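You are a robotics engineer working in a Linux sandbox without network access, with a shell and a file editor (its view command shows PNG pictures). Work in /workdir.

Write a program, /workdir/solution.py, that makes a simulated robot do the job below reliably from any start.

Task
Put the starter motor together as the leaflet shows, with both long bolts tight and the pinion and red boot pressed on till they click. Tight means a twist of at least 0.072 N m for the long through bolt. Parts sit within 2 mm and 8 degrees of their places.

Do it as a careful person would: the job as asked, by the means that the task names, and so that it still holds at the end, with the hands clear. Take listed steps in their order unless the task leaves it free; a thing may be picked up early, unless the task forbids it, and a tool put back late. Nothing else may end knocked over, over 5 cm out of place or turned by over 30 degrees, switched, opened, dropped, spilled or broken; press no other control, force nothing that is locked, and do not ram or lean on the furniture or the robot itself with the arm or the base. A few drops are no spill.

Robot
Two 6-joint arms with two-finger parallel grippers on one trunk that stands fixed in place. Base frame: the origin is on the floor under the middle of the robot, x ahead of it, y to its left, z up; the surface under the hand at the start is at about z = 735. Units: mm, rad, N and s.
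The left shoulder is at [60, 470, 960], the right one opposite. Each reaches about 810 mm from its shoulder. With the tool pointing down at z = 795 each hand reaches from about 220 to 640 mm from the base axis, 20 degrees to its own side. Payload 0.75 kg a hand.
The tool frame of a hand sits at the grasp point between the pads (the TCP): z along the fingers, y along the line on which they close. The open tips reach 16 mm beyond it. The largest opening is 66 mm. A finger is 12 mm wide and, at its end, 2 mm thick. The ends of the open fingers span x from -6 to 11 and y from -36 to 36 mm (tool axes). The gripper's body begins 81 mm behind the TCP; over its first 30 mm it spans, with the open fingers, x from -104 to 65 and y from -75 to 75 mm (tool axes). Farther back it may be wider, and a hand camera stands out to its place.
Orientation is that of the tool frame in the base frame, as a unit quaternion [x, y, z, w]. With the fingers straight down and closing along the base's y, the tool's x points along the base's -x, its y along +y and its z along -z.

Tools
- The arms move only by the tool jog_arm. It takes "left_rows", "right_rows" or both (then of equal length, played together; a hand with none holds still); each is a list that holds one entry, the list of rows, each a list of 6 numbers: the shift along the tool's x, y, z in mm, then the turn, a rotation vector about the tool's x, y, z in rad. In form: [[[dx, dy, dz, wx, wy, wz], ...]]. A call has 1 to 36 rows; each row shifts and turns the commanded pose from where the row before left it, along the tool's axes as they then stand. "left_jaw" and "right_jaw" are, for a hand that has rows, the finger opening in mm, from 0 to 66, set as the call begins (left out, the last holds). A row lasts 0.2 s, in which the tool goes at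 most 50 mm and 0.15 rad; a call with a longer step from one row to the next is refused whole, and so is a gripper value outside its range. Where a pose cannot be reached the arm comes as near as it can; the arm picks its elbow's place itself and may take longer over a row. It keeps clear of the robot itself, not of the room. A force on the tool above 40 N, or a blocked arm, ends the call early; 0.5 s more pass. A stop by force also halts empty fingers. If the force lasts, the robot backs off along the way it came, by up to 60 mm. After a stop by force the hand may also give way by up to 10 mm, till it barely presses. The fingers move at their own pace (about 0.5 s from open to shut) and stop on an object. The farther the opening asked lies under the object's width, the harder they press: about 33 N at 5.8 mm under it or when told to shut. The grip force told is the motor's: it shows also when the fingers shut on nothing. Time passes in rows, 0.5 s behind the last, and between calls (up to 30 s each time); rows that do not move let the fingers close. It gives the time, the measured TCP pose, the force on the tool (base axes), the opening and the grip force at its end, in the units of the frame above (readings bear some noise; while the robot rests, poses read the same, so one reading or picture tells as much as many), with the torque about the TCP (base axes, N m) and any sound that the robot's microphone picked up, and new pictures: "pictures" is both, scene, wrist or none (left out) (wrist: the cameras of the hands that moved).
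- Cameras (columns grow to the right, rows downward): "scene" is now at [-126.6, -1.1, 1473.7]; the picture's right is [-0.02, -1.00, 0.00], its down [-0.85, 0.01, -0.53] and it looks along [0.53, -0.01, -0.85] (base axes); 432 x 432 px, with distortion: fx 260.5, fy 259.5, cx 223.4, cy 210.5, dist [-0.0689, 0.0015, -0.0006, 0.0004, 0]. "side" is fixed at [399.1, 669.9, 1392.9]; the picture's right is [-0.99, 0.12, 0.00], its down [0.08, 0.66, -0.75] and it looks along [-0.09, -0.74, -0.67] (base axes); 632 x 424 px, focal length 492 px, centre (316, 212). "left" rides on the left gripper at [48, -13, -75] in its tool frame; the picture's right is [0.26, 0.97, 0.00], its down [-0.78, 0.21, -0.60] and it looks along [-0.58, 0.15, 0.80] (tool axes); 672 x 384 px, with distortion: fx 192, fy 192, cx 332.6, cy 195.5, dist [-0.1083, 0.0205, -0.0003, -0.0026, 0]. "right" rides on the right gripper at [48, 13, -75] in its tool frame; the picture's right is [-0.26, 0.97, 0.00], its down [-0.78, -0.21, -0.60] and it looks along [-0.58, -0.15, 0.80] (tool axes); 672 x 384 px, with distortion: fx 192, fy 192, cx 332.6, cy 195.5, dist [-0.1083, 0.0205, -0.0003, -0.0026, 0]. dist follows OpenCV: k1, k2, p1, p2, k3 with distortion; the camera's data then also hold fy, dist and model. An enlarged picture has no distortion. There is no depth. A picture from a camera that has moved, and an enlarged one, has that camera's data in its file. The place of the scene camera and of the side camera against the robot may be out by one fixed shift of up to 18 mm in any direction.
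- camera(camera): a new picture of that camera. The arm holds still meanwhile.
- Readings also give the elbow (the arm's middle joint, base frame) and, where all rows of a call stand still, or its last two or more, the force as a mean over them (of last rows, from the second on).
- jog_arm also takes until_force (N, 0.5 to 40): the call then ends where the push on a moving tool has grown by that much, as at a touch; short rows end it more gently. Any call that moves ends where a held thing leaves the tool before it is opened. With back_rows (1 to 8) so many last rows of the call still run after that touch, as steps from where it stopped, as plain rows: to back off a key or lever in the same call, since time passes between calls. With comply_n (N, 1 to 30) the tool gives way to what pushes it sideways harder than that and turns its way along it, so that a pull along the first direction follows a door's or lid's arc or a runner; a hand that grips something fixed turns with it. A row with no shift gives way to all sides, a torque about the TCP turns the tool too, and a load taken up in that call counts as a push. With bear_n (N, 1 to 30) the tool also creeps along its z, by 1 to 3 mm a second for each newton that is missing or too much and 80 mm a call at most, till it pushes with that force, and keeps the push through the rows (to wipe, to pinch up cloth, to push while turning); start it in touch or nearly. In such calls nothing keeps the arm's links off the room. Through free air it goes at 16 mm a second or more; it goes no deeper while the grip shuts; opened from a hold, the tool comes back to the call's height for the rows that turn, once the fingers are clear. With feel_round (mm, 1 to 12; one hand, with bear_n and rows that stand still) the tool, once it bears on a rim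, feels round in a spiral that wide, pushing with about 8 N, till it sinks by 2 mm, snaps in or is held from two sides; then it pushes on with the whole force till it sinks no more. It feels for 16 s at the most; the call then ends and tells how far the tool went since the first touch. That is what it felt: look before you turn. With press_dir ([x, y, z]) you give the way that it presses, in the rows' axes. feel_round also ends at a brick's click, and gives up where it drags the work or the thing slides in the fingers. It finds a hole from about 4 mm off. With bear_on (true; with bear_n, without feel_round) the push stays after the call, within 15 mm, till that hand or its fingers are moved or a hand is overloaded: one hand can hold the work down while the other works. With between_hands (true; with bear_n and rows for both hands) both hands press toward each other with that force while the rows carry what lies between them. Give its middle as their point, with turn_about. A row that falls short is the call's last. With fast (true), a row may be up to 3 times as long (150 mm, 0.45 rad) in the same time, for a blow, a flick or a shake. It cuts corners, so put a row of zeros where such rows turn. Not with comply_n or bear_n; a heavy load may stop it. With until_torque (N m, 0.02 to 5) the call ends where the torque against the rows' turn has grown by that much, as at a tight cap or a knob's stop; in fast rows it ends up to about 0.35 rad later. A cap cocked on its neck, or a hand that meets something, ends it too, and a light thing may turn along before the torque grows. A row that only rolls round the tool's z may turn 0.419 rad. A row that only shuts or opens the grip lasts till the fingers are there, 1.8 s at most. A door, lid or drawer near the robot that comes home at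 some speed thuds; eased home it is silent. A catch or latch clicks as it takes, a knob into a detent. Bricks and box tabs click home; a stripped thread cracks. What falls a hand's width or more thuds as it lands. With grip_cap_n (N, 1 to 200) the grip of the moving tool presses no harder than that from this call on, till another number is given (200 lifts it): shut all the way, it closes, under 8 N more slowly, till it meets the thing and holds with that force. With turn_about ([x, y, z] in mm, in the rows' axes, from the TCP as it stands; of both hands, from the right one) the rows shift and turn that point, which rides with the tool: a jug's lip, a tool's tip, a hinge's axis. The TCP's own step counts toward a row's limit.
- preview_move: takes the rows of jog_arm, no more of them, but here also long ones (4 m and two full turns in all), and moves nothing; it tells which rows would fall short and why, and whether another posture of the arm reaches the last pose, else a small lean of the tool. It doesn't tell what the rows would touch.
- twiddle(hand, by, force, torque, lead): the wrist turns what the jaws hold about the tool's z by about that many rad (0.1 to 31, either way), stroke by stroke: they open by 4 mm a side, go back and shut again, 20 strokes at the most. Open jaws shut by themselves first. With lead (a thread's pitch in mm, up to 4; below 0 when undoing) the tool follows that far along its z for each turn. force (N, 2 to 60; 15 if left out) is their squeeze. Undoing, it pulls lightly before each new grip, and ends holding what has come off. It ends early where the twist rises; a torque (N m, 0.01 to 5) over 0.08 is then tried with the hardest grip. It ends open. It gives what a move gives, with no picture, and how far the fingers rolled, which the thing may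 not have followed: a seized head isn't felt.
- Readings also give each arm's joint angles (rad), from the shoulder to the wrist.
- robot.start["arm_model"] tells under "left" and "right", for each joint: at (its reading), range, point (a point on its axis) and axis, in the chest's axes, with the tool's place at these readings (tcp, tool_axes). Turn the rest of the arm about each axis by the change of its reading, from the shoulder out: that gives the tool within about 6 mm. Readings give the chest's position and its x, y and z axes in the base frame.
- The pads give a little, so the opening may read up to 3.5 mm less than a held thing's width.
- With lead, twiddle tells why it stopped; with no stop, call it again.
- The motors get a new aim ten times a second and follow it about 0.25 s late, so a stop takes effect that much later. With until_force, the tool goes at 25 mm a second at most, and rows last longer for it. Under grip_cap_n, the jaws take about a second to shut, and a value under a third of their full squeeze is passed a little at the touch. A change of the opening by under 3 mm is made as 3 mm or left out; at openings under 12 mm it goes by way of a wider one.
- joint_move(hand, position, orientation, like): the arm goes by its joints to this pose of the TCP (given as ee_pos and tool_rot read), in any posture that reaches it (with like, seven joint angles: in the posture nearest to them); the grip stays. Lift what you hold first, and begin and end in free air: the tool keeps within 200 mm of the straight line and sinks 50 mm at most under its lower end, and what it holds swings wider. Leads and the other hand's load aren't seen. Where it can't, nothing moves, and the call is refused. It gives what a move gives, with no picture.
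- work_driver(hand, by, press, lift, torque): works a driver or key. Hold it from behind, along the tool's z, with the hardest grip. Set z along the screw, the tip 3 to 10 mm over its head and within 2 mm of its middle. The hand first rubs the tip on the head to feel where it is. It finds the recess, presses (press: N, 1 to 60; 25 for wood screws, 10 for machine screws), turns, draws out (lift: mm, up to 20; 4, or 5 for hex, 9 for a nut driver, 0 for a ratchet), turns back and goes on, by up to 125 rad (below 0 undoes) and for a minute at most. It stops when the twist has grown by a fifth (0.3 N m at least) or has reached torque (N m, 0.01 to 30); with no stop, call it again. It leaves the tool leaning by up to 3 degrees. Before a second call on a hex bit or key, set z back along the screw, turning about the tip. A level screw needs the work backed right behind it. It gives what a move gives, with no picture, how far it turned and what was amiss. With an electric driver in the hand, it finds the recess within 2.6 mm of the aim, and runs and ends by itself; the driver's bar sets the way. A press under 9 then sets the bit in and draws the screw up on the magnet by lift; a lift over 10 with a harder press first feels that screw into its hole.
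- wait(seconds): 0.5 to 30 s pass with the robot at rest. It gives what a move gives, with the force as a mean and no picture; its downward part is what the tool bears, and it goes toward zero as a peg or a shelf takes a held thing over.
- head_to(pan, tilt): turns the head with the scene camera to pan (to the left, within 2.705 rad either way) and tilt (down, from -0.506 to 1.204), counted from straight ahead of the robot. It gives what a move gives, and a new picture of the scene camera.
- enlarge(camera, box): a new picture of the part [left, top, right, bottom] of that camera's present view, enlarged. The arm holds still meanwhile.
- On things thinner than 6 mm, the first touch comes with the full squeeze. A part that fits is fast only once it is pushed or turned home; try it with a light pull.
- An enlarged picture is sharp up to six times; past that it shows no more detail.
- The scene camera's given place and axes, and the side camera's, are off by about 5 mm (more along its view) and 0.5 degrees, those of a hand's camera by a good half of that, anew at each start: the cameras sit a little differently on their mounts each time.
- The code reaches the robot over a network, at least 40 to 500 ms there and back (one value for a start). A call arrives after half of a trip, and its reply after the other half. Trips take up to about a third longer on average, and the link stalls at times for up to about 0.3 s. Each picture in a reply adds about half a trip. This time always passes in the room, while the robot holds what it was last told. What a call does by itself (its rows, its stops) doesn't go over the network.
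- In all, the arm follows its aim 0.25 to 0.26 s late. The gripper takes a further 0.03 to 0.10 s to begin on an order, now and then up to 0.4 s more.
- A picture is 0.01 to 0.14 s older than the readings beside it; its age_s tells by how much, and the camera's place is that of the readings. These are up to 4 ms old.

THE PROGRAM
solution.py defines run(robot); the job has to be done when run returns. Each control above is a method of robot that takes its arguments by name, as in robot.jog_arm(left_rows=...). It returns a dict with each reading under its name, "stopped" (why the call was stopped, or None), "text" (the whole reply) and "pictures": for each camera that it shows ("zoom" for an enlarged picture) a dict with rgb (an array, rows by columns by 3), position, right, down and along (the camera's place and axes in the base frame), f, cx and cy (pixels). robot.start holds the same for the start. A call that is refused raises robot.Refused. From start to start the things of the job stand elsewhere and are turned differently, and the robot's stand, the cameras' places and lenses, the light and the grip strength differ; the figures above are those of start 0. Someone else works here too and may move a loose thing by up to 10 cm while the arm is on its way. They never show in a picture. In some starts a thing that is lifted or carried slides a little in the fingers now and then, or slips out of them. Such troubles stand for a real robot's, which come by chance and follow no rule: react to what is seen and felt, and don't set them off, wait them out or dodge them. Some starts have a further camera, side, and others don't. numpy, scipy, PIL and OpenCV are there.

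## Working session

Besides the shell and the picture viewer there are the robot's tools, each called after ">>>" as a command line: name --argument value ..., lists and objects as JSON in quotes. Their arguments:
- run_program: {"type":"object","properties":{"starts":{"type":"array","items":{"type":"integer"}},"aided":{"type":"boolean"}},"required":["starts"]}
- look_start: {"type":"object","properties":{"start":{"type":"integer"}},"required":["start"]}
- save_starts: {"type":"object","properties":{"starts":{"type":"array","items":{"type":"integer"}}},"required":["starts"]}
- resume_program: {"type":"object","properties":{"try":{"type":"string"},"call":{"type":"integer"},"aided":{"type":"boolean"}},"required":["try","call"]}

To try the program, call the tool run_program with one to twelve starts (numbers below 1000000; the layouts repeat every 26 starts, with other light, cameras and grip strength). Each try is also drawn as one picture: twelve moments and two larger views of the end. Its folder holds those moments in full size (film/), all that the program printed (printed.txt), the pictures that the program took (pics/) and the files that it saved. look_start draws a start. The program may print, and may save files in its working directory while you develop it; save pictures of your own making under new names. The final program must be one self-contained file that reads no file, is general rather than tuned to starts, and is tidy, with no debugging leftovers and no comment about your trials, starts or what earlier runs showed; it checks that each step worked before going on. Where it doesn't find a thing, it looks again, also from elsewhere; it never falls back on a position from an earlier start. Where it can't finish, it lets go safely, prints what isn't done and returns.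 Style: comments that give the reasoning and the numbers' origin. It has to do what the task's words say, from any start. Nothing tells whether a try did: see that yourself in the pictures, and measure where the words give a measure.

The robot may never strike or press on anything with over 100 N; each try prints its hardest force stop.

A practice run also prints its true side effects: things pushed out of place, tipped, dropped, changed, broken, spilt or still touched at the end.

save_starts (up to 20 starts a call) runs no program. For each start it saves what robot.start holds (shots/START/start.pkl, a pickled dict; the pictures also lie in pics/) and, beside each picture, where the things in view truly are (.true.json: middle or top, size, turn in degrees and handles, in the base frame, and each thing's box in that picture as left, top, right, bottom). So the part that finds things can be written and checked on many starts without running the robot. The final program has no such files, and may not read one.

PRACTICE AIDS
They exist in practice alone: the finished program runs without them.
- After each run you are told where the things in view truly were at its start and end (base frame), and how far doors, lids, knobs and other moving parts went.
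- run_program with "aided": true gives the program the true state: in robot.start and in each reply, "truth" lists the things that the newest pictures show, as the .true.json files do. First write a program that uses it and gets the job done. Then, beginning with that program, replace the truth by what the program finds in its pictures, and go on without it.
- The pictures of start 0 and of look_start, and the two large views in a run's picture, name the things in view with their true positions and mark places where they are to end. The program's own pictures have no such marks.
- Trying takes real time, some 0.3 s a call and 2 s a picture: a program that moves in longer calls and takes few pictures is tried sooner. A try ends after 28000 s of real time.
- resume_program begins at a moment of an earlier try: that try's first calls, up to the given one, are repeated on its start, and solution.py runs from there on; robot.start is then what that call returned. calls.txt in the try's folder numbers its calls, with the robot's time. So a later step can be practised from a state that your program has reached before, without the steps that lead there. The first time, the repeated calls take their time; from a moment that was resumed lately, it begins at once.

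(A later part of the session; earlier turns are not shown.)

```bash
cd /workdir; cat src/c_view.py src/i_find.py; cat dev/helpers.py dev/t7.py
```

```text
# ---------------------------------------------------------------------------
# Pictures, and fitting a model's edges to them
# ---------------------------------------------------------------------------

def camera_pose(picture):
    axes = np.c_[picture["right"], picture["down"], picture["along"]]
    return pose(picture["position"], Rotation.from_matrix(axes).as_matrix())


class View:
    """A picture and the pose T of the camera that took it."""

    def __init__(self, picture, T=None):
        self.rgb = picture["rgb"]
        self.height, self.width = self.rgb.shape[:2]
        self.f = np.array([picture["f"], picture.get("fy", picture["f"])], float)
        self.centre = np.array([picture["cx"], picture["cy"]], float)
        self.dist = picture.get("dist")
        self.T = camera_pose(picture) if T is None else T
        self.near = []  # the bodies that ride with the camera and hide things from it
        self._slopes = {}

    @property
    def eye(self):
        return self.T[:3, 3]

    @property
    def matrix(self):
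        return np.array([[self.f[0], 0, self.centre[0]], [0, self.f[1], self.centre[1]], [0, 0, 1]])

    def reduced(self, factor):
        """The same view with fewer pixels."""
        rgb = cv2.resize(self.rgb, None, fx=factor, fy=factor, interpolation=cv2.INTER_AREA)
        (f, fy), (cx, cy) = self.f * factor, (self.centre + 0.5) * factor - 0.5
        view = View({"rgb": rgb, "f": f, "fy": fy, "cx": cx, "cy": cy, "dist": self.dist}, self.T)
        view.near = self.near
        return view

    def project(self, points):
        local = (np.asarray(points, float) - self.eye) @ self.T[:3, :3]
        xy = local[..., :2] / np.maximum(local[..., 2:], 1e-3)
        if self.dist is not None:
            k1, k2, p1, p2, k3 = self.dist
            x, y = xy[..., 0], xy[..., 1]
            r2 = np.minimum(x * x + y * y, 6.0)
            g = 1 + r2 * (k1 + r2 * (k2 + r2 * k3))
            xy = np.stack([x * g + 2 * p1 * x * y + p2 * (r2 + 2 * x * x),
                           y * g + p1 * (r2 + 2 * y * y) + 2 * p2 * x * y], -1)
        return xy * self.f + self.centre

    def rays(self, pixels):
        xy = (np.asarray(pixels, float).reshape(-1, 2) - self.centre) / self.f
        if self.dist is not None:
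            xy = cv2.undistortPoints(xy[:, None], np.eye(3), np.asarray(self.dist, float))[:, 0]
        return unit(np.c_[xy, np.ones(len(xy))] @ self.T[:3, :3].T)

    def at_height(self, pixels, z):
        rays = self.rays(pixels)
        return self.eye + rays * (z - self.eye[2]) / rays[:, 2:]

    def mask(self, body, others=()):
        """The pixels that show this body."""
        solids, T = body
        corners = self.project(apply(T, np.vstack([solid.bounds for solid in solids])))
        low, high = (np.clip(c, 0, [self.width, self.height]).astype(int) for c in (corners.min(0), corners.max(0) + 1))
        pixels = np.stack(np.meshgrid(*map(np.arange, low, high)), -1).reshape(-1, 2)
        rays = self.rays(pixels)
        seen = pixels[depth_along([body], self.eye, rays) < depth_along(others, self.eye, rays)]
        mask = np.zeros((self.height, self.width), bool)
        mask[seen[:, 1], seen[:, 0]] = True
        return mask

    def shows(self, points, margin=0):
        u, v = np.moveaxis(self.project(points), -1, 0)
        ahead = (np.asarray(points, float) - self.eye) @ self.T[:3, 2] > 5
        return ahead & (u >= margin) & (v >= margin) & (u < self.width - 1 - margin) & (v < self.height - 1 - margin)

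    def scale(self, point):
        """Pixels per mm at a point."""
        return self.f[0] / max((point - self.eye) @ self.T[:3, 2], 5.0)

    def slopes(self, blur):
        """The colour gradient as a tensor (xx, xy, yy). It is taken against the level midway between
        an edge's two sides, so that neither its size nor its place depends on the light. Colour
        counts double, since shading and wood grain change brightness more than hue."""
        if blur not in self._slopes:
            image, window = cv2.GaussianBlur(self.rgb.astype(np.float32), (0, 0), blur), np.ones((int(8 * blur) + 1,) * 2)
            level = cv2.blur((cv2.dilate(image, window) + cv2.erode(image, window)) / 2 + 25, (3, 3))
            gx, gy = (cv2.Scharr(image, cv2.CV_32F, *d) * (blur / 32) / level for d in ((1, 0), (0, 1)))
            gx, gy = (2 * g - g.mean(2, keepdims=True) for g in (gx, gy))
            self._slopes[blur] = np.dstack([(gx * gx).mean(2), (gx * gy).mean(2), (gy * gy).mean(2)])
        return self._slopes[blur]

    def strength(self, pixels, normals, blur):
        """How much the picture changes across edges with these normals, less
        what it changes along them. pixels: (edges, trials, 2)."""
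        pixels = pixels.astype(np.float32)
        t = cv2.remap(self.slopes(blur), pixels[..., 0], pixels[..., 1], cv2.INTER_LINEAR)
        nx, ny = normals[:, :1].astype(np.float32), normals[:, 1:].astype(np.float32)
        across = t[..., 0] * nx * nx + 2 * t[..., 1] * nx * ny + t[..., 2] * ny * ny
        along = t[..., 0] + t[..., 2] - across
        return np.sqrt(np.maximum(across - 4 * along, 0))


# A step of some 7 % in brightness gives this strength; grain stays well under it.
EDGE_LEVEL = 0.025
# A model laid on the wrong thing finds about this share of its edges.
CHANCE = 0.2


def edge_pixels(view, T, points, tangents):
    world = apply(T, points)
    pixels = view.project(world)
    run = unit(view.project(world + 0.05 * tangents @ T[:3, :3].T) - pixels)
    return pixels, np.c_[-run[:, 1], run[:, 0]]


def saturate(strength):
    return strength ** 2 / (strength ** 2 + EDGE_LEVEL ** 2)


def nearest_edges(view, pixels, normals, reach, blur):
    """For each edge point: the offset along its normal to the likeliest edge
    in the picture within about `reach` pixels, and a weight for it."""
    offsets = np.arange(-math.ceil(2.5 * reach + 1), math.ceil(2.5 * reach + 1) + 0.1, 0.5)
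    s = view.strength(pixels[:, None] + offsets[None, :, None] * normals[:, None], normals, blur)
    left, mid, right = s[:, :-2], s[:, 1:-1], s[:, 2:]
    peak = (mid > left) & (mid >= right)
    where = offsets[1:-1] + 0.25 * (left - right) / np.minimum(left - 2 * mid + right, -1e-9) * peak
    weight = peak * saturate(mid) * np.exp(-0.5 * (where / reach) ** 2)
    total = weight.sum(1) + 1e-9
    return (weight * where).sum(1) / total, total / (total + 0.3)


def best_shift(view, pixels, normals, radius, step, blur):
    """The shift of the whole outline that lays it best on edges, and its score."""
    ticks = np.arange(-math.ceil(radius / step), math.ceil(radius / step) + 1) * step
    shifts = np.stack(np.meshgrid(ticks, ticks), -1).reshape(-1, 2)
    shifts = shifts[np.linalg.norm(shifts, axis=1) <= radius + step / 2][:32000]
    score = saturate(view.strength(pixels[:, None] + shifts[None], normals, blur)).mean(0)
    return shifts[score.argmax()], score.max()


def pixel_jacobian(view, world, normals, pivot):
    """How far each edge point moves along its normal for each part of a step."""
    base = view.project(world)
    gradient = np.stack([((view.project(world + 0.01 * d) - base) * normals).sum(1) for d in (X, Y, Z)], 1) / 0.01
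    return np.hstack([gradient, np.cross(world - pivot, gradient)])


class Fit(NamedTuple):
    T: np.ndarray
    share: float  # of the model's visible edges, found in the picture
    length: float  # of those edges, in pixels
    covariance: np.ndarray

    @property
    def evidence(self):
        """Edges found count for the pose, edges missed against it."""
        return (self.share - CHANCE) * self.length


def fit_edges(solids, T, views, spread, others=(), start=4.0, anchor=None):
    """Refine the pose T of a body on the edges in the views. spread: how far
    (3 mm, 3 rad, along the world's axes) the pose may lie from the anchor; start: how many pixels."""
    anchor = T if anchor is None else anchor
    prior = np.diag(1 / np.square(spread)) if np.ndim(spread) == 1 else np.linalg.inv(spread)
    reaches = [r for r in (12.0, 8.0, 5.5, 4.0, 2.8, 2.0, 1.4, 1.0) if r <= start] + [0.8]
    for stage, reach in enumerate(reaches):
        if stage % 3 == 0:
            edges = [visible_edges(solids, T, v, 3 / v.scale(T[:3, 3]), others) for v in views]
        for _ in range(2):
            H, g, found = prior.copy(), prior @ gap(T, anchor), np.zeros(0)
            for view, (points, tangents) in zip(views, edges):
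                if len(points) < 8:
                    continue
                pixels, normals = edge_pixels(view, T, points, tangents)
                offset, weight = nearest_edges(view, pixels, normals, reach, 1.0 if reach < 3 else 2.0)
                J = pixel_jacobian(view, apply(T, points), normals, T[:3, 3])
                # Neighbouring points err together, so each counts as if 1.5 px unsure.
                w = weight / max(1.5, reach) ** 2
                H += J.T @ (J * w[:, None])
                g += J.T @ (w * offset)
                found = np.r_[found, weight]
            T = nudge(T, np.linalg.solve(H, g))
    return Fit(T, found.sum() / max(len(found), 1), 3 * len(found), np.linalg.inv(H))


def slide_to_edges(solids, T, view, radius, others=()):
    """Move T across the line of sight, by up to radius mm, to where its edges fit best."""
    scale = view.scale(T[:3, 3])
    points, tangents = visible_edges(solids, T, view, 5 / scale, others)
    if len(points) < 8:
        return T, -np.inf
    every = max(1, len(points) // 250)
    pixels, normals = edge_pixels(view, T, points[::every], tangents[::every])
    step = max(1.5, radius * scale / 30)
    shift, score = best_shift(view, pixels, normals, radius * scale, step, 2.0 if step < 3 else 3.0)
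    centre = apply(T, points.mean(0))
    old, new = view.rays([view.project(centre), view.project(centre) + shift])
    return nudge(T, np.r_[(new - old) * np.linalg.norm(centre - view.eye), 0, 0, 0]), (score - 1.5 * CHANCE) * len(points)


def match(solids, guesses, view, doubt, spread, others, keep=2, start=8):
    """The best fit that comes of these guesses, each up to `doubt` mm off across the view."""
    slid = sorted((slide_to_edges(solids, T, view, doubt, others) for T in guesses), key=lambda s: -s[1])
    best = max((fit_edges(solids, T, [view], spread, others, start) for T, _ in slid[:keep]), key=lambda fit: fit.evidence)
    return fit_edges(solids, best.T, [view], spread, others, 2)


# ---------------------------------------------------------------------------
# Finding things: colour proposes places, the models' edges decide
# ---------------------------------------------------------------------------

# The stretch of bench that the arms can work on (x, y), and the pixels per mm of its map.
MAP_NEAR, MAP_FAR, MAP_SIDE, MAP_SCALE = 200.0, 720.0, 500.0, 1.5


def overview(robot, camera, whole):
    """Enlargements of all that a camera shows of the bench, joined into one view that looks
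    straight down from the camera's place. whole: the camera's full view, with its true pose."""
    grid = np.stack(np.meshgrid(np.arange(MAP_NEAR + 30, MAP_FAR, 10), np.arange(-450, 451, 10), BOARD_Z), -1)
    grid = grid[whole.shows(grid, 2) & (np.linalg.norm(grid - whole.eye, axis=-1) < 2 * (whole.eye[2] - BOARD_Z))]
    pixels, field = whole.project(grid), np.array([whole.width, whole.height])
    size = np.ceil(field / np.clip(MAP_SCALE / whole.scale(grid.mean(0)), 1, 6))
    low, high = pixels.min(0), np.maximum(pixels.max(0) - size, pixels.min(0))
    steps = [np.linspace(a, b, math.ceil((b - a) / (0.92 * s)) + 1) for a, b, s in zip(low, high, size)]
    tiles = []
    for corner in itertools.product(*steps):
        corner = np.minimum(corner, field - size).round()
        if ((pixels > corner) & (pixels < corner + size)).all(1).any():
            frame = [int(v) for v in (*corner, *(corner + size))]
            tiles.append(View(robot.enlarge(camera=camera, box=frame)["pictures"]["zoom"], whole.T))
    return join(tiles)


def join(tiles):
    eye = tiles[0].eye
    size = round(2 * MAP_SIDE * MAP_SCALE), round((MAP_FAR - MAP_NEAR) * MAP_SCALE)
    view = View({"rgb": np.zeros((size[1], size[0], 3), np.uint8), "f": MAP_SCALE * (eye[2] - BOARD_Z),
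                 "cx": (MAP_SIDE - eye[1]) * MAP_SCALE, "cy": (MAP_FAR - eye[0]) * MAP_SCALE}, pose(eye, np.c_[-Y, -X, -Z]))
    total, weights = np.zeros(view.rgb.shape, np.float32), np.zeros(view.rgb.shape[:2], np.float32)
    for tile in tiles:
        H = tile.matrix @ tile.T[:3, :3].T @ view.T[:3, :3] @ np.linalg.inv(view.matrix)
        # Each tile fades toward its border, so that its own exposure leaves no edge.
        fade = np.outer(*(np.minimum(np.arange(n), np.arange(n)[::-1]) for n in tile.rgb.shape[:2])).astype(np.float32)
        rgb, fade = (cv2.warpPerspective(image, H, size, flags=cv2.INTER_LINEAR | cv2.WARP_INVERSE_MAP)
                     for image in (tile.rgb, fade))
        total, weights = total + rgb * fade[..., None], weights + fade
    view.rgb, view.covered = (total / (weights[..., None] + 1e-6)).astype(np.uint8), weights > 0
    return view


class Survey:
    """A joined view, read in colour."""

    def __init__(self, view):
        self.view = view
        log = np.log(cv2.GaussianBlur(view.rgb.astype(np.float32), (0, 0), 0.8) + 8)
        self.tints = np.dstack([log[..., 0] - log[..., 1], log[..., 1] - log[..., 2], log.mean(2)])
        # The board is the one large thing of a warm, pale colour; it sets the white balance.
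        warm = (np.abs(self.tints[..., 0] - 0.17) < 0.15) & (np.abs(self.tints[..., 1] - 0.28) < 0.17) & view.covered
        self.tints -= np.median(self.tints[largest_patch(warm, 12)], axis=0)
        self.wood = largest_patch(self.likeness([WOOD]) > 0.3, 12)
        white = self.likeness([PAPER]) > 0.2
        self.paper = white & largest_patch(grown(white, 3), 10) & ~grown(self.wood, 3)
        self.strange = (self.likeness([WOOD, BENCH]) < 0.02) & view.covered & ~self.paper
        self.taken = ~view.covered

    def likeness(self, paints):
        return np.max([np.exp(-0.5 * (((self.tints - np.float32(p[:3])) / np.float32([p[3], p[3], p[4]])) ** 2).sum(2))
                       for p in paints], axis=0)

    def places(self, mask, z):
        """Where the lines of sight through these pixels reach the height z."""
        return self.view.at_height(np.argwhere(mask)[:, ::-1], z)

    def take(self, body, margin):
        self.taken |= grown(self.view.mask(body), margin * MAP_SCALE)

    def board(self, known=None):
        """The board's pose, from its outline and its fixtures."""
        T = known
        if T is None:
            corners = cv2.boxPoints(cv2.minAreaRect(self.places(self.wood, BOARD_Z)[:, :2].astype(np.float32)))
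            # The robot's base may hide the near side: go by the far one.
            left, right = sorted(sorted(corners, key=lambda c: c[0])[2:], key=lambda c: -c[1])
            T = pose([*(left + right) / 2, BOARD_Z]) @ spin(math.atan2(*((right - left) * [1, -1]))) @ pose(-145 * X)
        solids = [BOARD] + FIXTURES
        T, _ = slide_to_edges(solids, T, self.view, 15)
        return fit_edges(solids, T, [self.view], [20, 20, 15, 0.004, 0.004, 0.05], [([PLATFORM], np.eye(4))], 12)

    def leaflet(self):
        """The pose of the leaflet's foot: the straight line at which white begins most sharply."""
        points = self.places(self.paper, BENCH_Z)[::3]
        best = 0.25 * 420 * 4 * MAP_SCALE ** 2 / 3, None  # at least a quarter of its width has to show
        for yaw in np.arange(-40, 40, 0.5) * DEG if len(points) else ():
            depth, across, _ = (points @ rot(Z * yaw)).T
            step = np.convolve(np.bincount(depth.clip(0).astype(int)), [1] * 4 + [-1] * 4)[3:]
            if step.max() > best[0]:
                foot = across[np.abs(depth - step.argmax()) < 12]
                best = step.max(), spin(yaw) @ pose([step.argmax(), np.percentile(foot, [2, 98]).mean(), BENCH_Z])
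        return best[1]

    def peaks(self, kind, room):
        """The pixels round which there is the most of this kind's first colour, on nothing too bulky to be it."""
        bulky = opened(self.strange & ~self.taken, (1.2 * kind.radius + 4) * MAP_SCALE)
        likeness = self.likeness(kind.paints[:1]) * ~self.taken * ~grown(bulky, 3)
        likeness = cv2.resize(likeness, None, fx=1 / 3, fy=1 / 3, interpolation=cv2.INTER_AREA)
        sigma = 0.75 * kind.radius * MAP_SCALE / 3
        blobs = cv2.GaussianBlur(likeness, (0, 0), sigma) - cv2.GaussianBlur(likeness, (0, 0), 2 * sigma)
        found = np.argwhere((blobs == cv2.dilate(blobs, np.ones((7, 7)))) & (blobs > 0.01))
        pixels = found[np.argsort(-blobs[tuple(found.T)]), ::-1] * 3 + 1
        # The leaflet shows the same parts.
        points = self.view.at_height(pixels, BOARD_Z + 0.6 * kind.height)
        return pixels[np.min([wall.distance(points) for wall in room.walls], axis=0) > 0][:8]

    def candidates(self, kind, room):
        """Poses at which this kind may lie, with their scores, the best first."""
        view, fixtures, spread = self.view, [(FIXTURES, room.board)], [8, 8, 0.5, 0.1, 0.1, 0.2]
        likeness, found = self.likeness(kind.paints) * ~self.taken, []

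        def rate(T, share, favour):
            inside = view.mask((kind.solids, T), fixtures)
            if (inside & ~self.taken).sum() > 0.3 * inside.sum():
                rim = grown(inside, 6) & ~grown(inside, 3)
                plain = 1 - 0.7 * (self.strange & ~self.taken)[rim].mean()
                found.append((favour * (share - CHANCE) * plain * math.sqrt(likeness[inside].mean()), share, T))

        # One view can't tell a thing on its rest from one lying flat behind it: the rest goes first.
        for foot in RESTS.get(kind, ()):
            guesses = [room.board @ pose(foot) @ R for R in standing_poses(kind)]
            rate(*match(kind.solids, guesses, view, 4, spread, fixtures, 1, 4)[:2], 1.3)
        for pixel in self.peaks(kind, room):
            fit = match(kind.solids, room.lies(kind, view, pixel), view, 4 + 0.3 * kind.size, spread, fixtures, 3, 5.5)
            rate(room.lay(kind, pose(axes=fit.T[:3, :3]), view, view.project(apply(fit.T, kind.middle))), fit.share, 1)
        return sorted(found, key=lambda f: -f[0])

    def clutter(self):
        """Points that stand for whatever else lies about. One view gives no height, so each
        thing is taken to be as high as it is wide, anywhere along the line of sight."""
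        strange = self.strange & ~self.taken
        depth = cv2.distanceTransform(strange.astype(np.uint8), cv2.DIST_L2, 3) / MAP_SCALE
        height = 1.7 * cv2.dilate(np.minimum(depth, 25), np.ones((31, 31))) * grown(depth > 4, 4 * MAP_SCALE)
        sparse = np.zeros_like(strange)
        sparse[::8, ::8] = True
        return np.vstack([self.places(sparse & (height > h), BOARD_Z + h) for h in range(0, 45, 6)])


def recognise(kind, T, view, room, others, doubt):
    """How a part lies, from a close view of it: each way that it can rest is tried on a
    reduced picture, and the best few on the sharp one."""
    middle = apply(T, kind.middle)
    coarse = view.reduced(min(1, 20 / (kind.radius * view.scale(middle))))
    if room.on_rest(kind, T):
        guesses, spread = [T @ R for R in standing_poses(kind)], [8, 8, 2, 0.02, 0.02, 0.3]
    else:
        guesses, spread = [T] + room.lies(kind, view, view.project(middle)), [8, 8, 6, 0.1, 0.1, 0.3]
    slid = sorted((slide_to_edges(kind.solids, G, coarse, doubt, others) for G in guesses), key=lambda s: -s[1])
    fits = sorted((fit_edges(kind.solids, G, [coarse], spread, others, 4) for G, _ in slid[:10]), key=lambda f: -f.evidence)
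    best = max((fit_edges(kind.solids, fit.T, [view], spread, others, 5.5) for fit in fits[:5]), key=lambda f: f.evidence)
    # One view tells a tilt poorly: a part that fits about as well lying level does lie level.
    level = fit_edges(kind.solids, levelled(kind, best.T), [view], [3, 3, 3, 0.006, 0.006, 0.1], others, 4)
    return level if level.evidence > 0.9 * best.evidence else best


def levelled(kind, T):
    """T, turned about the part's middle so that its axis is upright or level, whichever is nearer."""
    axes = T[:3, :3]
    if abs(axes[2, 2]) > 0.7 or kind.fold == 2:
        highest = axes[:, np.abs(axes[2]).argmax()]
        turn = align(highest, Z * np.sign(highest[2]))
    else:
        turn = align(axes[:, 2], unit(axes[:, 2] * [1, 1, 0]))
    return pose(apply(T, kind.middle), turn @ axes) @ pose(-kind.middle)


def grown(mask, pixels):
    return cv2.distanceTransform((~mask).astype(np.uint8), cv2.DIST_L2, 5) <= pixels


def opened(mask, pixels):
    """The mask without all that is thinner than twice this."""
    return grown(~grown(~mask, pixels), pixels)


def largest_patch(mask, pixels):
    count, labels, stats, _ = cv2.connectedComponentsWithStats(opened(mask, pixels).astype(np.uint8))
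    return labels == 1 + stats[1:, cv2.CC_STAT_AREA].argmax() if count > 1 else np.zeros_like(mask)


# ---- dev helpers
import pickle, time, traceback
np.set_printoptions(precision=2,suppress=True,linewidth=170)
LOG=[]
def slim(r): return {k:v for k,v in r.items() if k not in('pictures','text','truth')}
def pack(pic): return {**pic,'rgb':cv2.imencode('.png',pic['rgb'])[1]}
def save(robot,name='log.pkl',**kw):
    pickle.dump(dict(start=dict(robot.start),log=LOG,**kw),open(name,'wb'))
KINDS={'bracket':BRACKET,'bearing':BEARING,'holder':HOLDER,'brush':BRUSH,'armature':ARMATURE,'ring':RING,'housing':HOUSING,'shim':SHIM,'cover':COVER,'bolt':BOLT,'pinion':PINION,'boot':BOOT}
def truth_parts(truth):
    out=[]
    for t in truth:
        k=KINDS.get(t['name'].split()[-1])
        if k:
            p=Part(k); p.T=pose(t['centre'])@spin((t['yaw']+90)*DEG)@pose(-k.middle); p.truth=t
            if k is BRACKET: p.T=pose([*t['centre'][:2],745])@spin((t['yaw']+90)*DEG)
            out.append(p)
    return out
def odd(t): return [l for l in t.split('\n') if not l.startswith(('left','right','clock','chest','head','stops so far'))]
ROBOT=[None]; EVENTS=[]
class Recorder:
    def __init__(s,robot): s._r=robot; s.start=robot.start; s.Refused=robot.Refused; s.n=0; s.clock=0; ROBOT[0]=s
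    def __getattr__(s,name):
        f=getattr(s._r,name)
        def call(**k):
            r=f(**k); s.n+=1; s.clock=r.get('clock',s.clock)
            if name not in('enlarge','camera','head_to'):
                kk={a:b for a,b in k.items() if 'rows' not in a}
                LOG.append(dict(tag='call',name=name,n=s.n,args=kk,text=r['text'] if name!='jog_arm' or r['stopped'] or 'bear_n' in k or odd(r['text']) else None,reply=slim(r)))
            else:
                s.pic=list(r['pictures'].values())[0]
                if k.get('camera')=='scene': LOG.append(dict(tag='tile',n=s.n,pic=pack(s.pic)))
            return r
        return call
def note(what,kind=None,view=None,fit=None,**kw):
    r=ROBOT[0]; e=dict(tag='note',what=what,kind=kind and kind.name,n=r.n,t=r.clock,**kw)
    if 'solids' in e: e['solids']=[(p.kind.name,p.in_motor) for p in JOB[0].fitted]
    if view is not None:
        if not hasattr(view,'packed'): view.packed=dict(rgb=cv2.imencode('.jpg',view.rgb,[cv2.IMWRITE_JPEG_QUALITY,97,cv2.IMWRITE_JPEG_SAMPLING_FACTOR,cv2.IMWRITE_JPEG_SAMPLING_FACTOR_444])[1],f=view.f[0],fy=view.f[1],cx=view.centre[0],cy=view.centre[1],dist=view.dist)
        e.update(pic=view.packed,cam=view.T,tool=view.tool,w=getattr(view,'width_',None),hand=np.array([h.corners for h in view.near[0][0]][0]))
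        j=JOB[0]; e['world']=[(p.kind.name,p.T) for p in j.room.parts if p.T is not None]; e['board']=j.room.board
        e['held']=j.hold and (j.hold.part.kind.name,j.hold.T)
    if fit is not None: e.update(T=fit.T,share=fit.share,length=fit.length)
    if view is None and JOB[0]: e['state']=dump_state(JOB[0])
    LOG.append(e)
JOB=[None]

def dump_state(j):
    A=[dict(errors=a.errors.copy(),mount=a.mount,drift=a.drift.copy(),aim=a.aim,aim_known=a.aim_known,q=a.q,clicks=a.clicks,read=a.read,width=a.width,force=a.force) for a in j.arms]
    h=j.hold
    return dict(arms=A,parts=[{k:v for k,v in vars(p).items() if k!='kind'} for p in j.room.parts],board=j.room.board,walls=[w.corners for w in j.room.walls[1:]],clutter=j.room.clutter,home=j.home,
        scene=j.scene and (j.scene.T,j.scene.f,j.scene.centre,j.scene.dist,j.scene.rgb.shape),
        hold=h and dict(arm=j.arms.index(h.arm),part=j.room.parts.index(h.part),grasp=tuple(h.grasp),rest={k:v for k,v in vars(h).items() if k not in('arm','part','grasp')}))
def resume_job(robot,run,call):
    """robot: the live one; returns (Recorder, Job) in the state logged at that call"""
    d=pickle.load(open('/workdir/runs/%s/log.pkl'%run,'rb')); now=robot.start
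    robot=Recorder(robot); robot.start=d['start']; robot.n=call; job=JOB[0]=Job(robot)
    S=[e['state'] for e in d['log'] if 'state' in e and e['n']==call]
    if not S:
        for a in job.arms: a.take(now); a.lose_aim()
        return robot,job
    S=S[-1]
    for a,s in zip(job.arms,S['arms']): vars(a).update(s)
    for p,s in zip(job.room.parts,S['parts']): vars(p).update(s)
    job.room.board=S['board']; job.room.walls+= [Hull(c,False) for c in S['walls']]; job.room.clutter=S['clutter']; job.home=S.get('home')
    T,f,c,dist,shape=S['scene']; job.scene=View(dict(rgb=np.zeros(shape,np.uint8),f=f[0],fy=f[1],cx=c[0],cy=c[1],dist=dist),T)
    if S['hold']:
        h=S['hold']; H=job.arms[h['arm']].hold=Hold.__new__(Hold); vars(H).update(h['rest'],arm=job.arms[h['arm']],part=job.room.parts[h['part']],grasp=Grasp(*h['grasp']))
    return robot,job
def go_on(robot,job,first=0):
    try:
        for i,(what,action) in list(enumerate(job.tasks()))[first:]:
            note('begin',None,task=i); action(); save(robot)
        note('end'); print('DONE')
    except Trouble as e: print('GAVE UP',what,e)
    except Exception as e: print(traceback.format_exc()[-500:])
    try: job.stand_back()
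    except Exception as e: print(traceback.format_exc()[-300:])
    save(robot); print('cpu %.0f'%time.process_time())
def run(robot):
    robot=Recorder(robot); job=JOB[0]=Job(robot); go_on(robot,job)
```

```bash
cd /workdir; cat dev/x1.py; cat dev/bo.py; cat dev/br.py; cat dev/rd.py; ls runs | tail -20
```

```text
def run(robot):
    robot,job=resume_job(robot,'047_start27',665)
    try:
        arm=job.arms[1]; bolt=[p for p in job.fitted if p.kind is BOLT][1]
        arm.bear(0); arm.set_jaw(16,rows=1); job.room.lift_clear(arm)
        def turn(step,n,thr):
            a=arm.rolled; arm.aim=arm.aim@spin(step*n)
            try: arm.send([[0,0,0,0,0,step]]*n,**({'until_torque':thr} if thr else {})); s='-'
            except Trouble as t: s='row'+str(t).split('row')[1][:3] if 'torque' in str(t) else 'LOST'
            return '%s@%s %s d%.2f t%d'%(thr,step,s,arm.rolled-a,round(100*arm.twist))
        arm,axes,level=job.reach_over(bolt); print('level',level-job.bracket.T[2,3])
        def theta():
            r=robot._r.camera(camera=arm.side); tr=r['truth']; tr=tr['things'] if isinstance(tr,dict) else tr
            b=min((t for t in tr if 'bolt' in t['name']),key=lambda t:np.linalg.norm(np.array(t['centre'])-bolt.centre)); m=[t for t in tr if 'cover' in t['name']][0]
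            return 'th%.0f m%.0f w%.1f z%.1f'%((m['yaw']-b['yaw'])%360,m['yaw'],arm.width,arm.tool[2,3]-level-TIP)
        def grip(x,h,roll=0):
            view=job.sight_motor(arm,job.ear(bolt)[:3,3])
            T=pose(job.sight_ear(bolt,[view],level),axes@rot(Z*roll))@pose((-x,0,-TIP-h))
            arm.roll(roll-STROKE/2-arm.rolled)
            arm.settle(T,Z*TIP,across=0.6,along=0.4,tries=12)
            arm.set_jaw(0,rows=1,grip_cap_n=200); arm.bear(14); print('GRIP',x,h,theta())
        def release():
            arm.set_jaw(16,rows=1); arm.go(pose([*arm.tool[:2,3],level+TIP+1.5],arm.tool[:3,:3]))
        def ramp(step,rows,n,still=3):
            out=[]; a=arm.rolled
            for k in range(n):
                arm.aim=arm.aim@spin(step*rows); arm.send([[0,0,0,0,0,step]]*rows+[[0]*6]*still)
                out.append('%d/%d'%(round(100*(arm.twist+.02)),round(1000*(arm.rolled-a))))
            print(step,rows,' '.join(out))
        ramp(.004,1,6)
        grip(3.5,.8); ramp(.004,1,14); print(theta()); ramp(0,1,4); ramp(.004,4,8,0); print(theta()); ramp(0,1,3); ramp(.015,4,6,0); print(theta())
        print([l for l in arm.reply['text'].split('\n') if 'torque' in l]); ramp(0,4,1,0); print([l for l in arm.reply['text'].split('\n') if 'mean' in l])
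        release(); grip(3.5,.8,2)
        for k in range(7):
            ramp(-.03,3,1,0) if k else 0; ramp(-.004,4,2,0); print(theta())
    except Exception as e: print(traceback.format_exc()[-700:])
    save(robot)
"""bo.py RUN START: the bolts"""
exec(open('/workdir/dev/rd.py').read().split("if __name__")[0])
d=pickle.load(open('/workdir/runs/%03d_start%s/log.pkl'%(int(sys.argv[1]),sys.argv[2]),'rb')); o=''; m=''; on=False
for e in d['log']:
    if e['tag']!='note': continue
    w=e['what']; on=on or w=='ear'
    if w=='motor': m='(%.0f %.0f %.0f)'%(*e['T'][:2,3],heading(e['T'])/DEG)
    elif w=='ear': o+=' %s z%.1f%+.1f %s'%(m,e['z'],-e['sunk'],fmt(e['change'][:3]))
    elif w=='nip': print(e['n'],o,'nip%s w%.1f'%(fmt(e['miss']),e['width'])); o=''
    elif on and w in('snug','trouble','press','inspect','plan','detour'): print(line(e),m)
"""br.py RUN [starts]: one line per part (bolt turning left out)"""
exec(open('/workdir/dev/rd.py').read().split("if __name__")[0])
D=loads(int(sys.argv[1])); want=[int(a) for a in sys.argv[2:]]
for s,d in D.items():
    if want and s not in want: continue
    print('== start',s); out=''; seen=set()
    for e in d['log']:
        if e['tag']=='call' and 'heard' in e['reply']: out+=' <%s>'%e['reply']['heard']
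        if e['tag']!='note': continue
        w=e['what']
        if w in('plan','detour'): print(out[:420]); out='%d %s%s %s%d/%.0f'%(e['n'],'*' if w=='detour' else '',e['kind'].split()[-1][:4],e['arm'][0],e['lean'],e['cost'])
        elif w in('locate','pregrasp') and e['share']<.45: out+=' %s%.2f'%(w[:3],e['share'])
        elif w=='hold' and (e['share']<.40 or np.abs(e['change'][:3]).max()>3 or np.abs(e['change'][3:]).max()>6*DEG): out+=' H%d%s%.2f'%(e['n'],fmt(e['change']),e['share'])
        elif w=='motor' and e['share']<.38: out+=' M%d:%.2f'%(e['n'],e['share'])
        elif w=='settled': out+=' |'; k=len(out)
        elif w=='lower': out=out[:k]+'%.0f'%e['h']
        elif w=='inspect' and (e['share']<.42 or abs(e['off'][2])>1): out+=' =>%.1f %.2f'%(e['off'][2],e['share'])
        elif w=='trouble': out+=' {%d %s}'%(e['n'],e['why'].replace('the ','').replace('stopped in row','')[:62])
        elif w=='press': out+=' p%.0f'%e['F'][2]
        elif w=='centre': out+=' centre'
        elif w=='snug': out+=' snug%d/%d'%(len(e['twists'].split()),e['push'])
    print(out[:420])
"""rd.py RUN START [kinds|all] [pics]: print the notes of a try"""
exec(open('/workdir/dev/sc.py').read())
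NAMES={k.name:k for k in KINDS.values()}
def view_of(e): return View(unpack(e['pic']),e['cam'])
def fmt(v):
    if isinstance(v,np.ndarray):
        if len(v)==6: return '[%s|%s]'%(' '.join('%.1f'%x for x in v[:3]),' '.join('%.1f'%x for x in v[3:]/DEG))
        return '[%s]'%' '.join('%.1f'%x for x in v)
    return '%.2f'%v if isinstance(v,float) else str(v)
SKIP={'state','tag','what','kind','n','t','pic','cam','tool','w','hand','world','board','held','T','solids','length'}
def line(e): return '%d %.0fs %s %s '%(e['n'],e['t'],e['what'],(e['kind'] or '').split()[-1][:5] if e['kind'] else '')+' '.join('%s'%fmt(v) if k in('change','off','miss','share','h') else '%s=%s'%(k,fmt(v)) for k,v in e.items() if k not in SKIP)
def picture(e,k=1,crop=None):
    v=view_of(e); hand=(fingers(2*(abs(e['hand'][0,1])-1.65+1.77)),e['tool'])
    if 'T' not in e: im=draw(v,[],k)
    else:
        solids=[Placed(s,T) for n,T in e['solids'] for s in NAMES[n].solids] if 'solids' in e else NAMES[e['kind']].solids
        im=draw(v,[(solids,e['T'])],k,others=[hand],crop=crop)
    return label(im,'%d %s %.2f'%(e['n'],e['what'],e.get('share',0)))
if __name__=='__main__':
    d=loads(int(sys.argv[1]))[int(sys.argv[2])] if 0 else pickle.load(open(glob.glob('/workdir/runs/%03d_start%s/log.pkl'%(int(sys.argv[1]),sys.argv[2]))[0],'rb'))
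    a,b=(map(int,sys.argv[3].split('-')) if len(sys.argv)>3 else (0,1e9)); whats=sys.argv[4].split(',') if len(sys.argv)>4 else []
    ims=[]; low=[]
    for e in d['log']:
        if not a<=e['n']<=b: continue
        if e['tag']=='note' and e['what']=='lower': low.append('%.1f(%.1f,%.1f)'%(e['h'],*e['off'])); continue
        if e['tag']=='call' and e['text'] or e['tag']=='note':
            if low: print('   lower',*low); low=[]
        if e['tag']=='call' and e['text'] and e['name']!='joint_move': print(e['n'],e['name'],e['args'],[l[:110] for l in e['text'].split('\n') if not l.startswith(('left','right','clock','chest','head','stops so'))])
        if e['tag']=='note':
            print(line(e))
            if 'pic' in e and (e['what'] in whats or 'all' in whats): ims.append(picture(e))
    if low: print('   lower',*low)
    if ims: sheet(ims[-12:],2 if len(ims)<5 else 3,scale=1 if len(ims)<5 else .72)
036_start2
037_start2
038_start2
039_start2
040_start2
041_start2
042_start2
043_start2
044_start2
045_start2
046_start2
047_start16
047_start26
047_start27
047_start29
047_start32
047_start39
048_start27
049_start27
050_start27
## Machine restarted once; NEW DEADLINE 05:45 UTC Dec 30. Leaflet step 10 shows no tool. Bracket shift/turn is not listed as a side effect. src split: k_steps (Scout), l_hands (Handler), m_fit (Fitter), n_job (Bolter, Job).
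```

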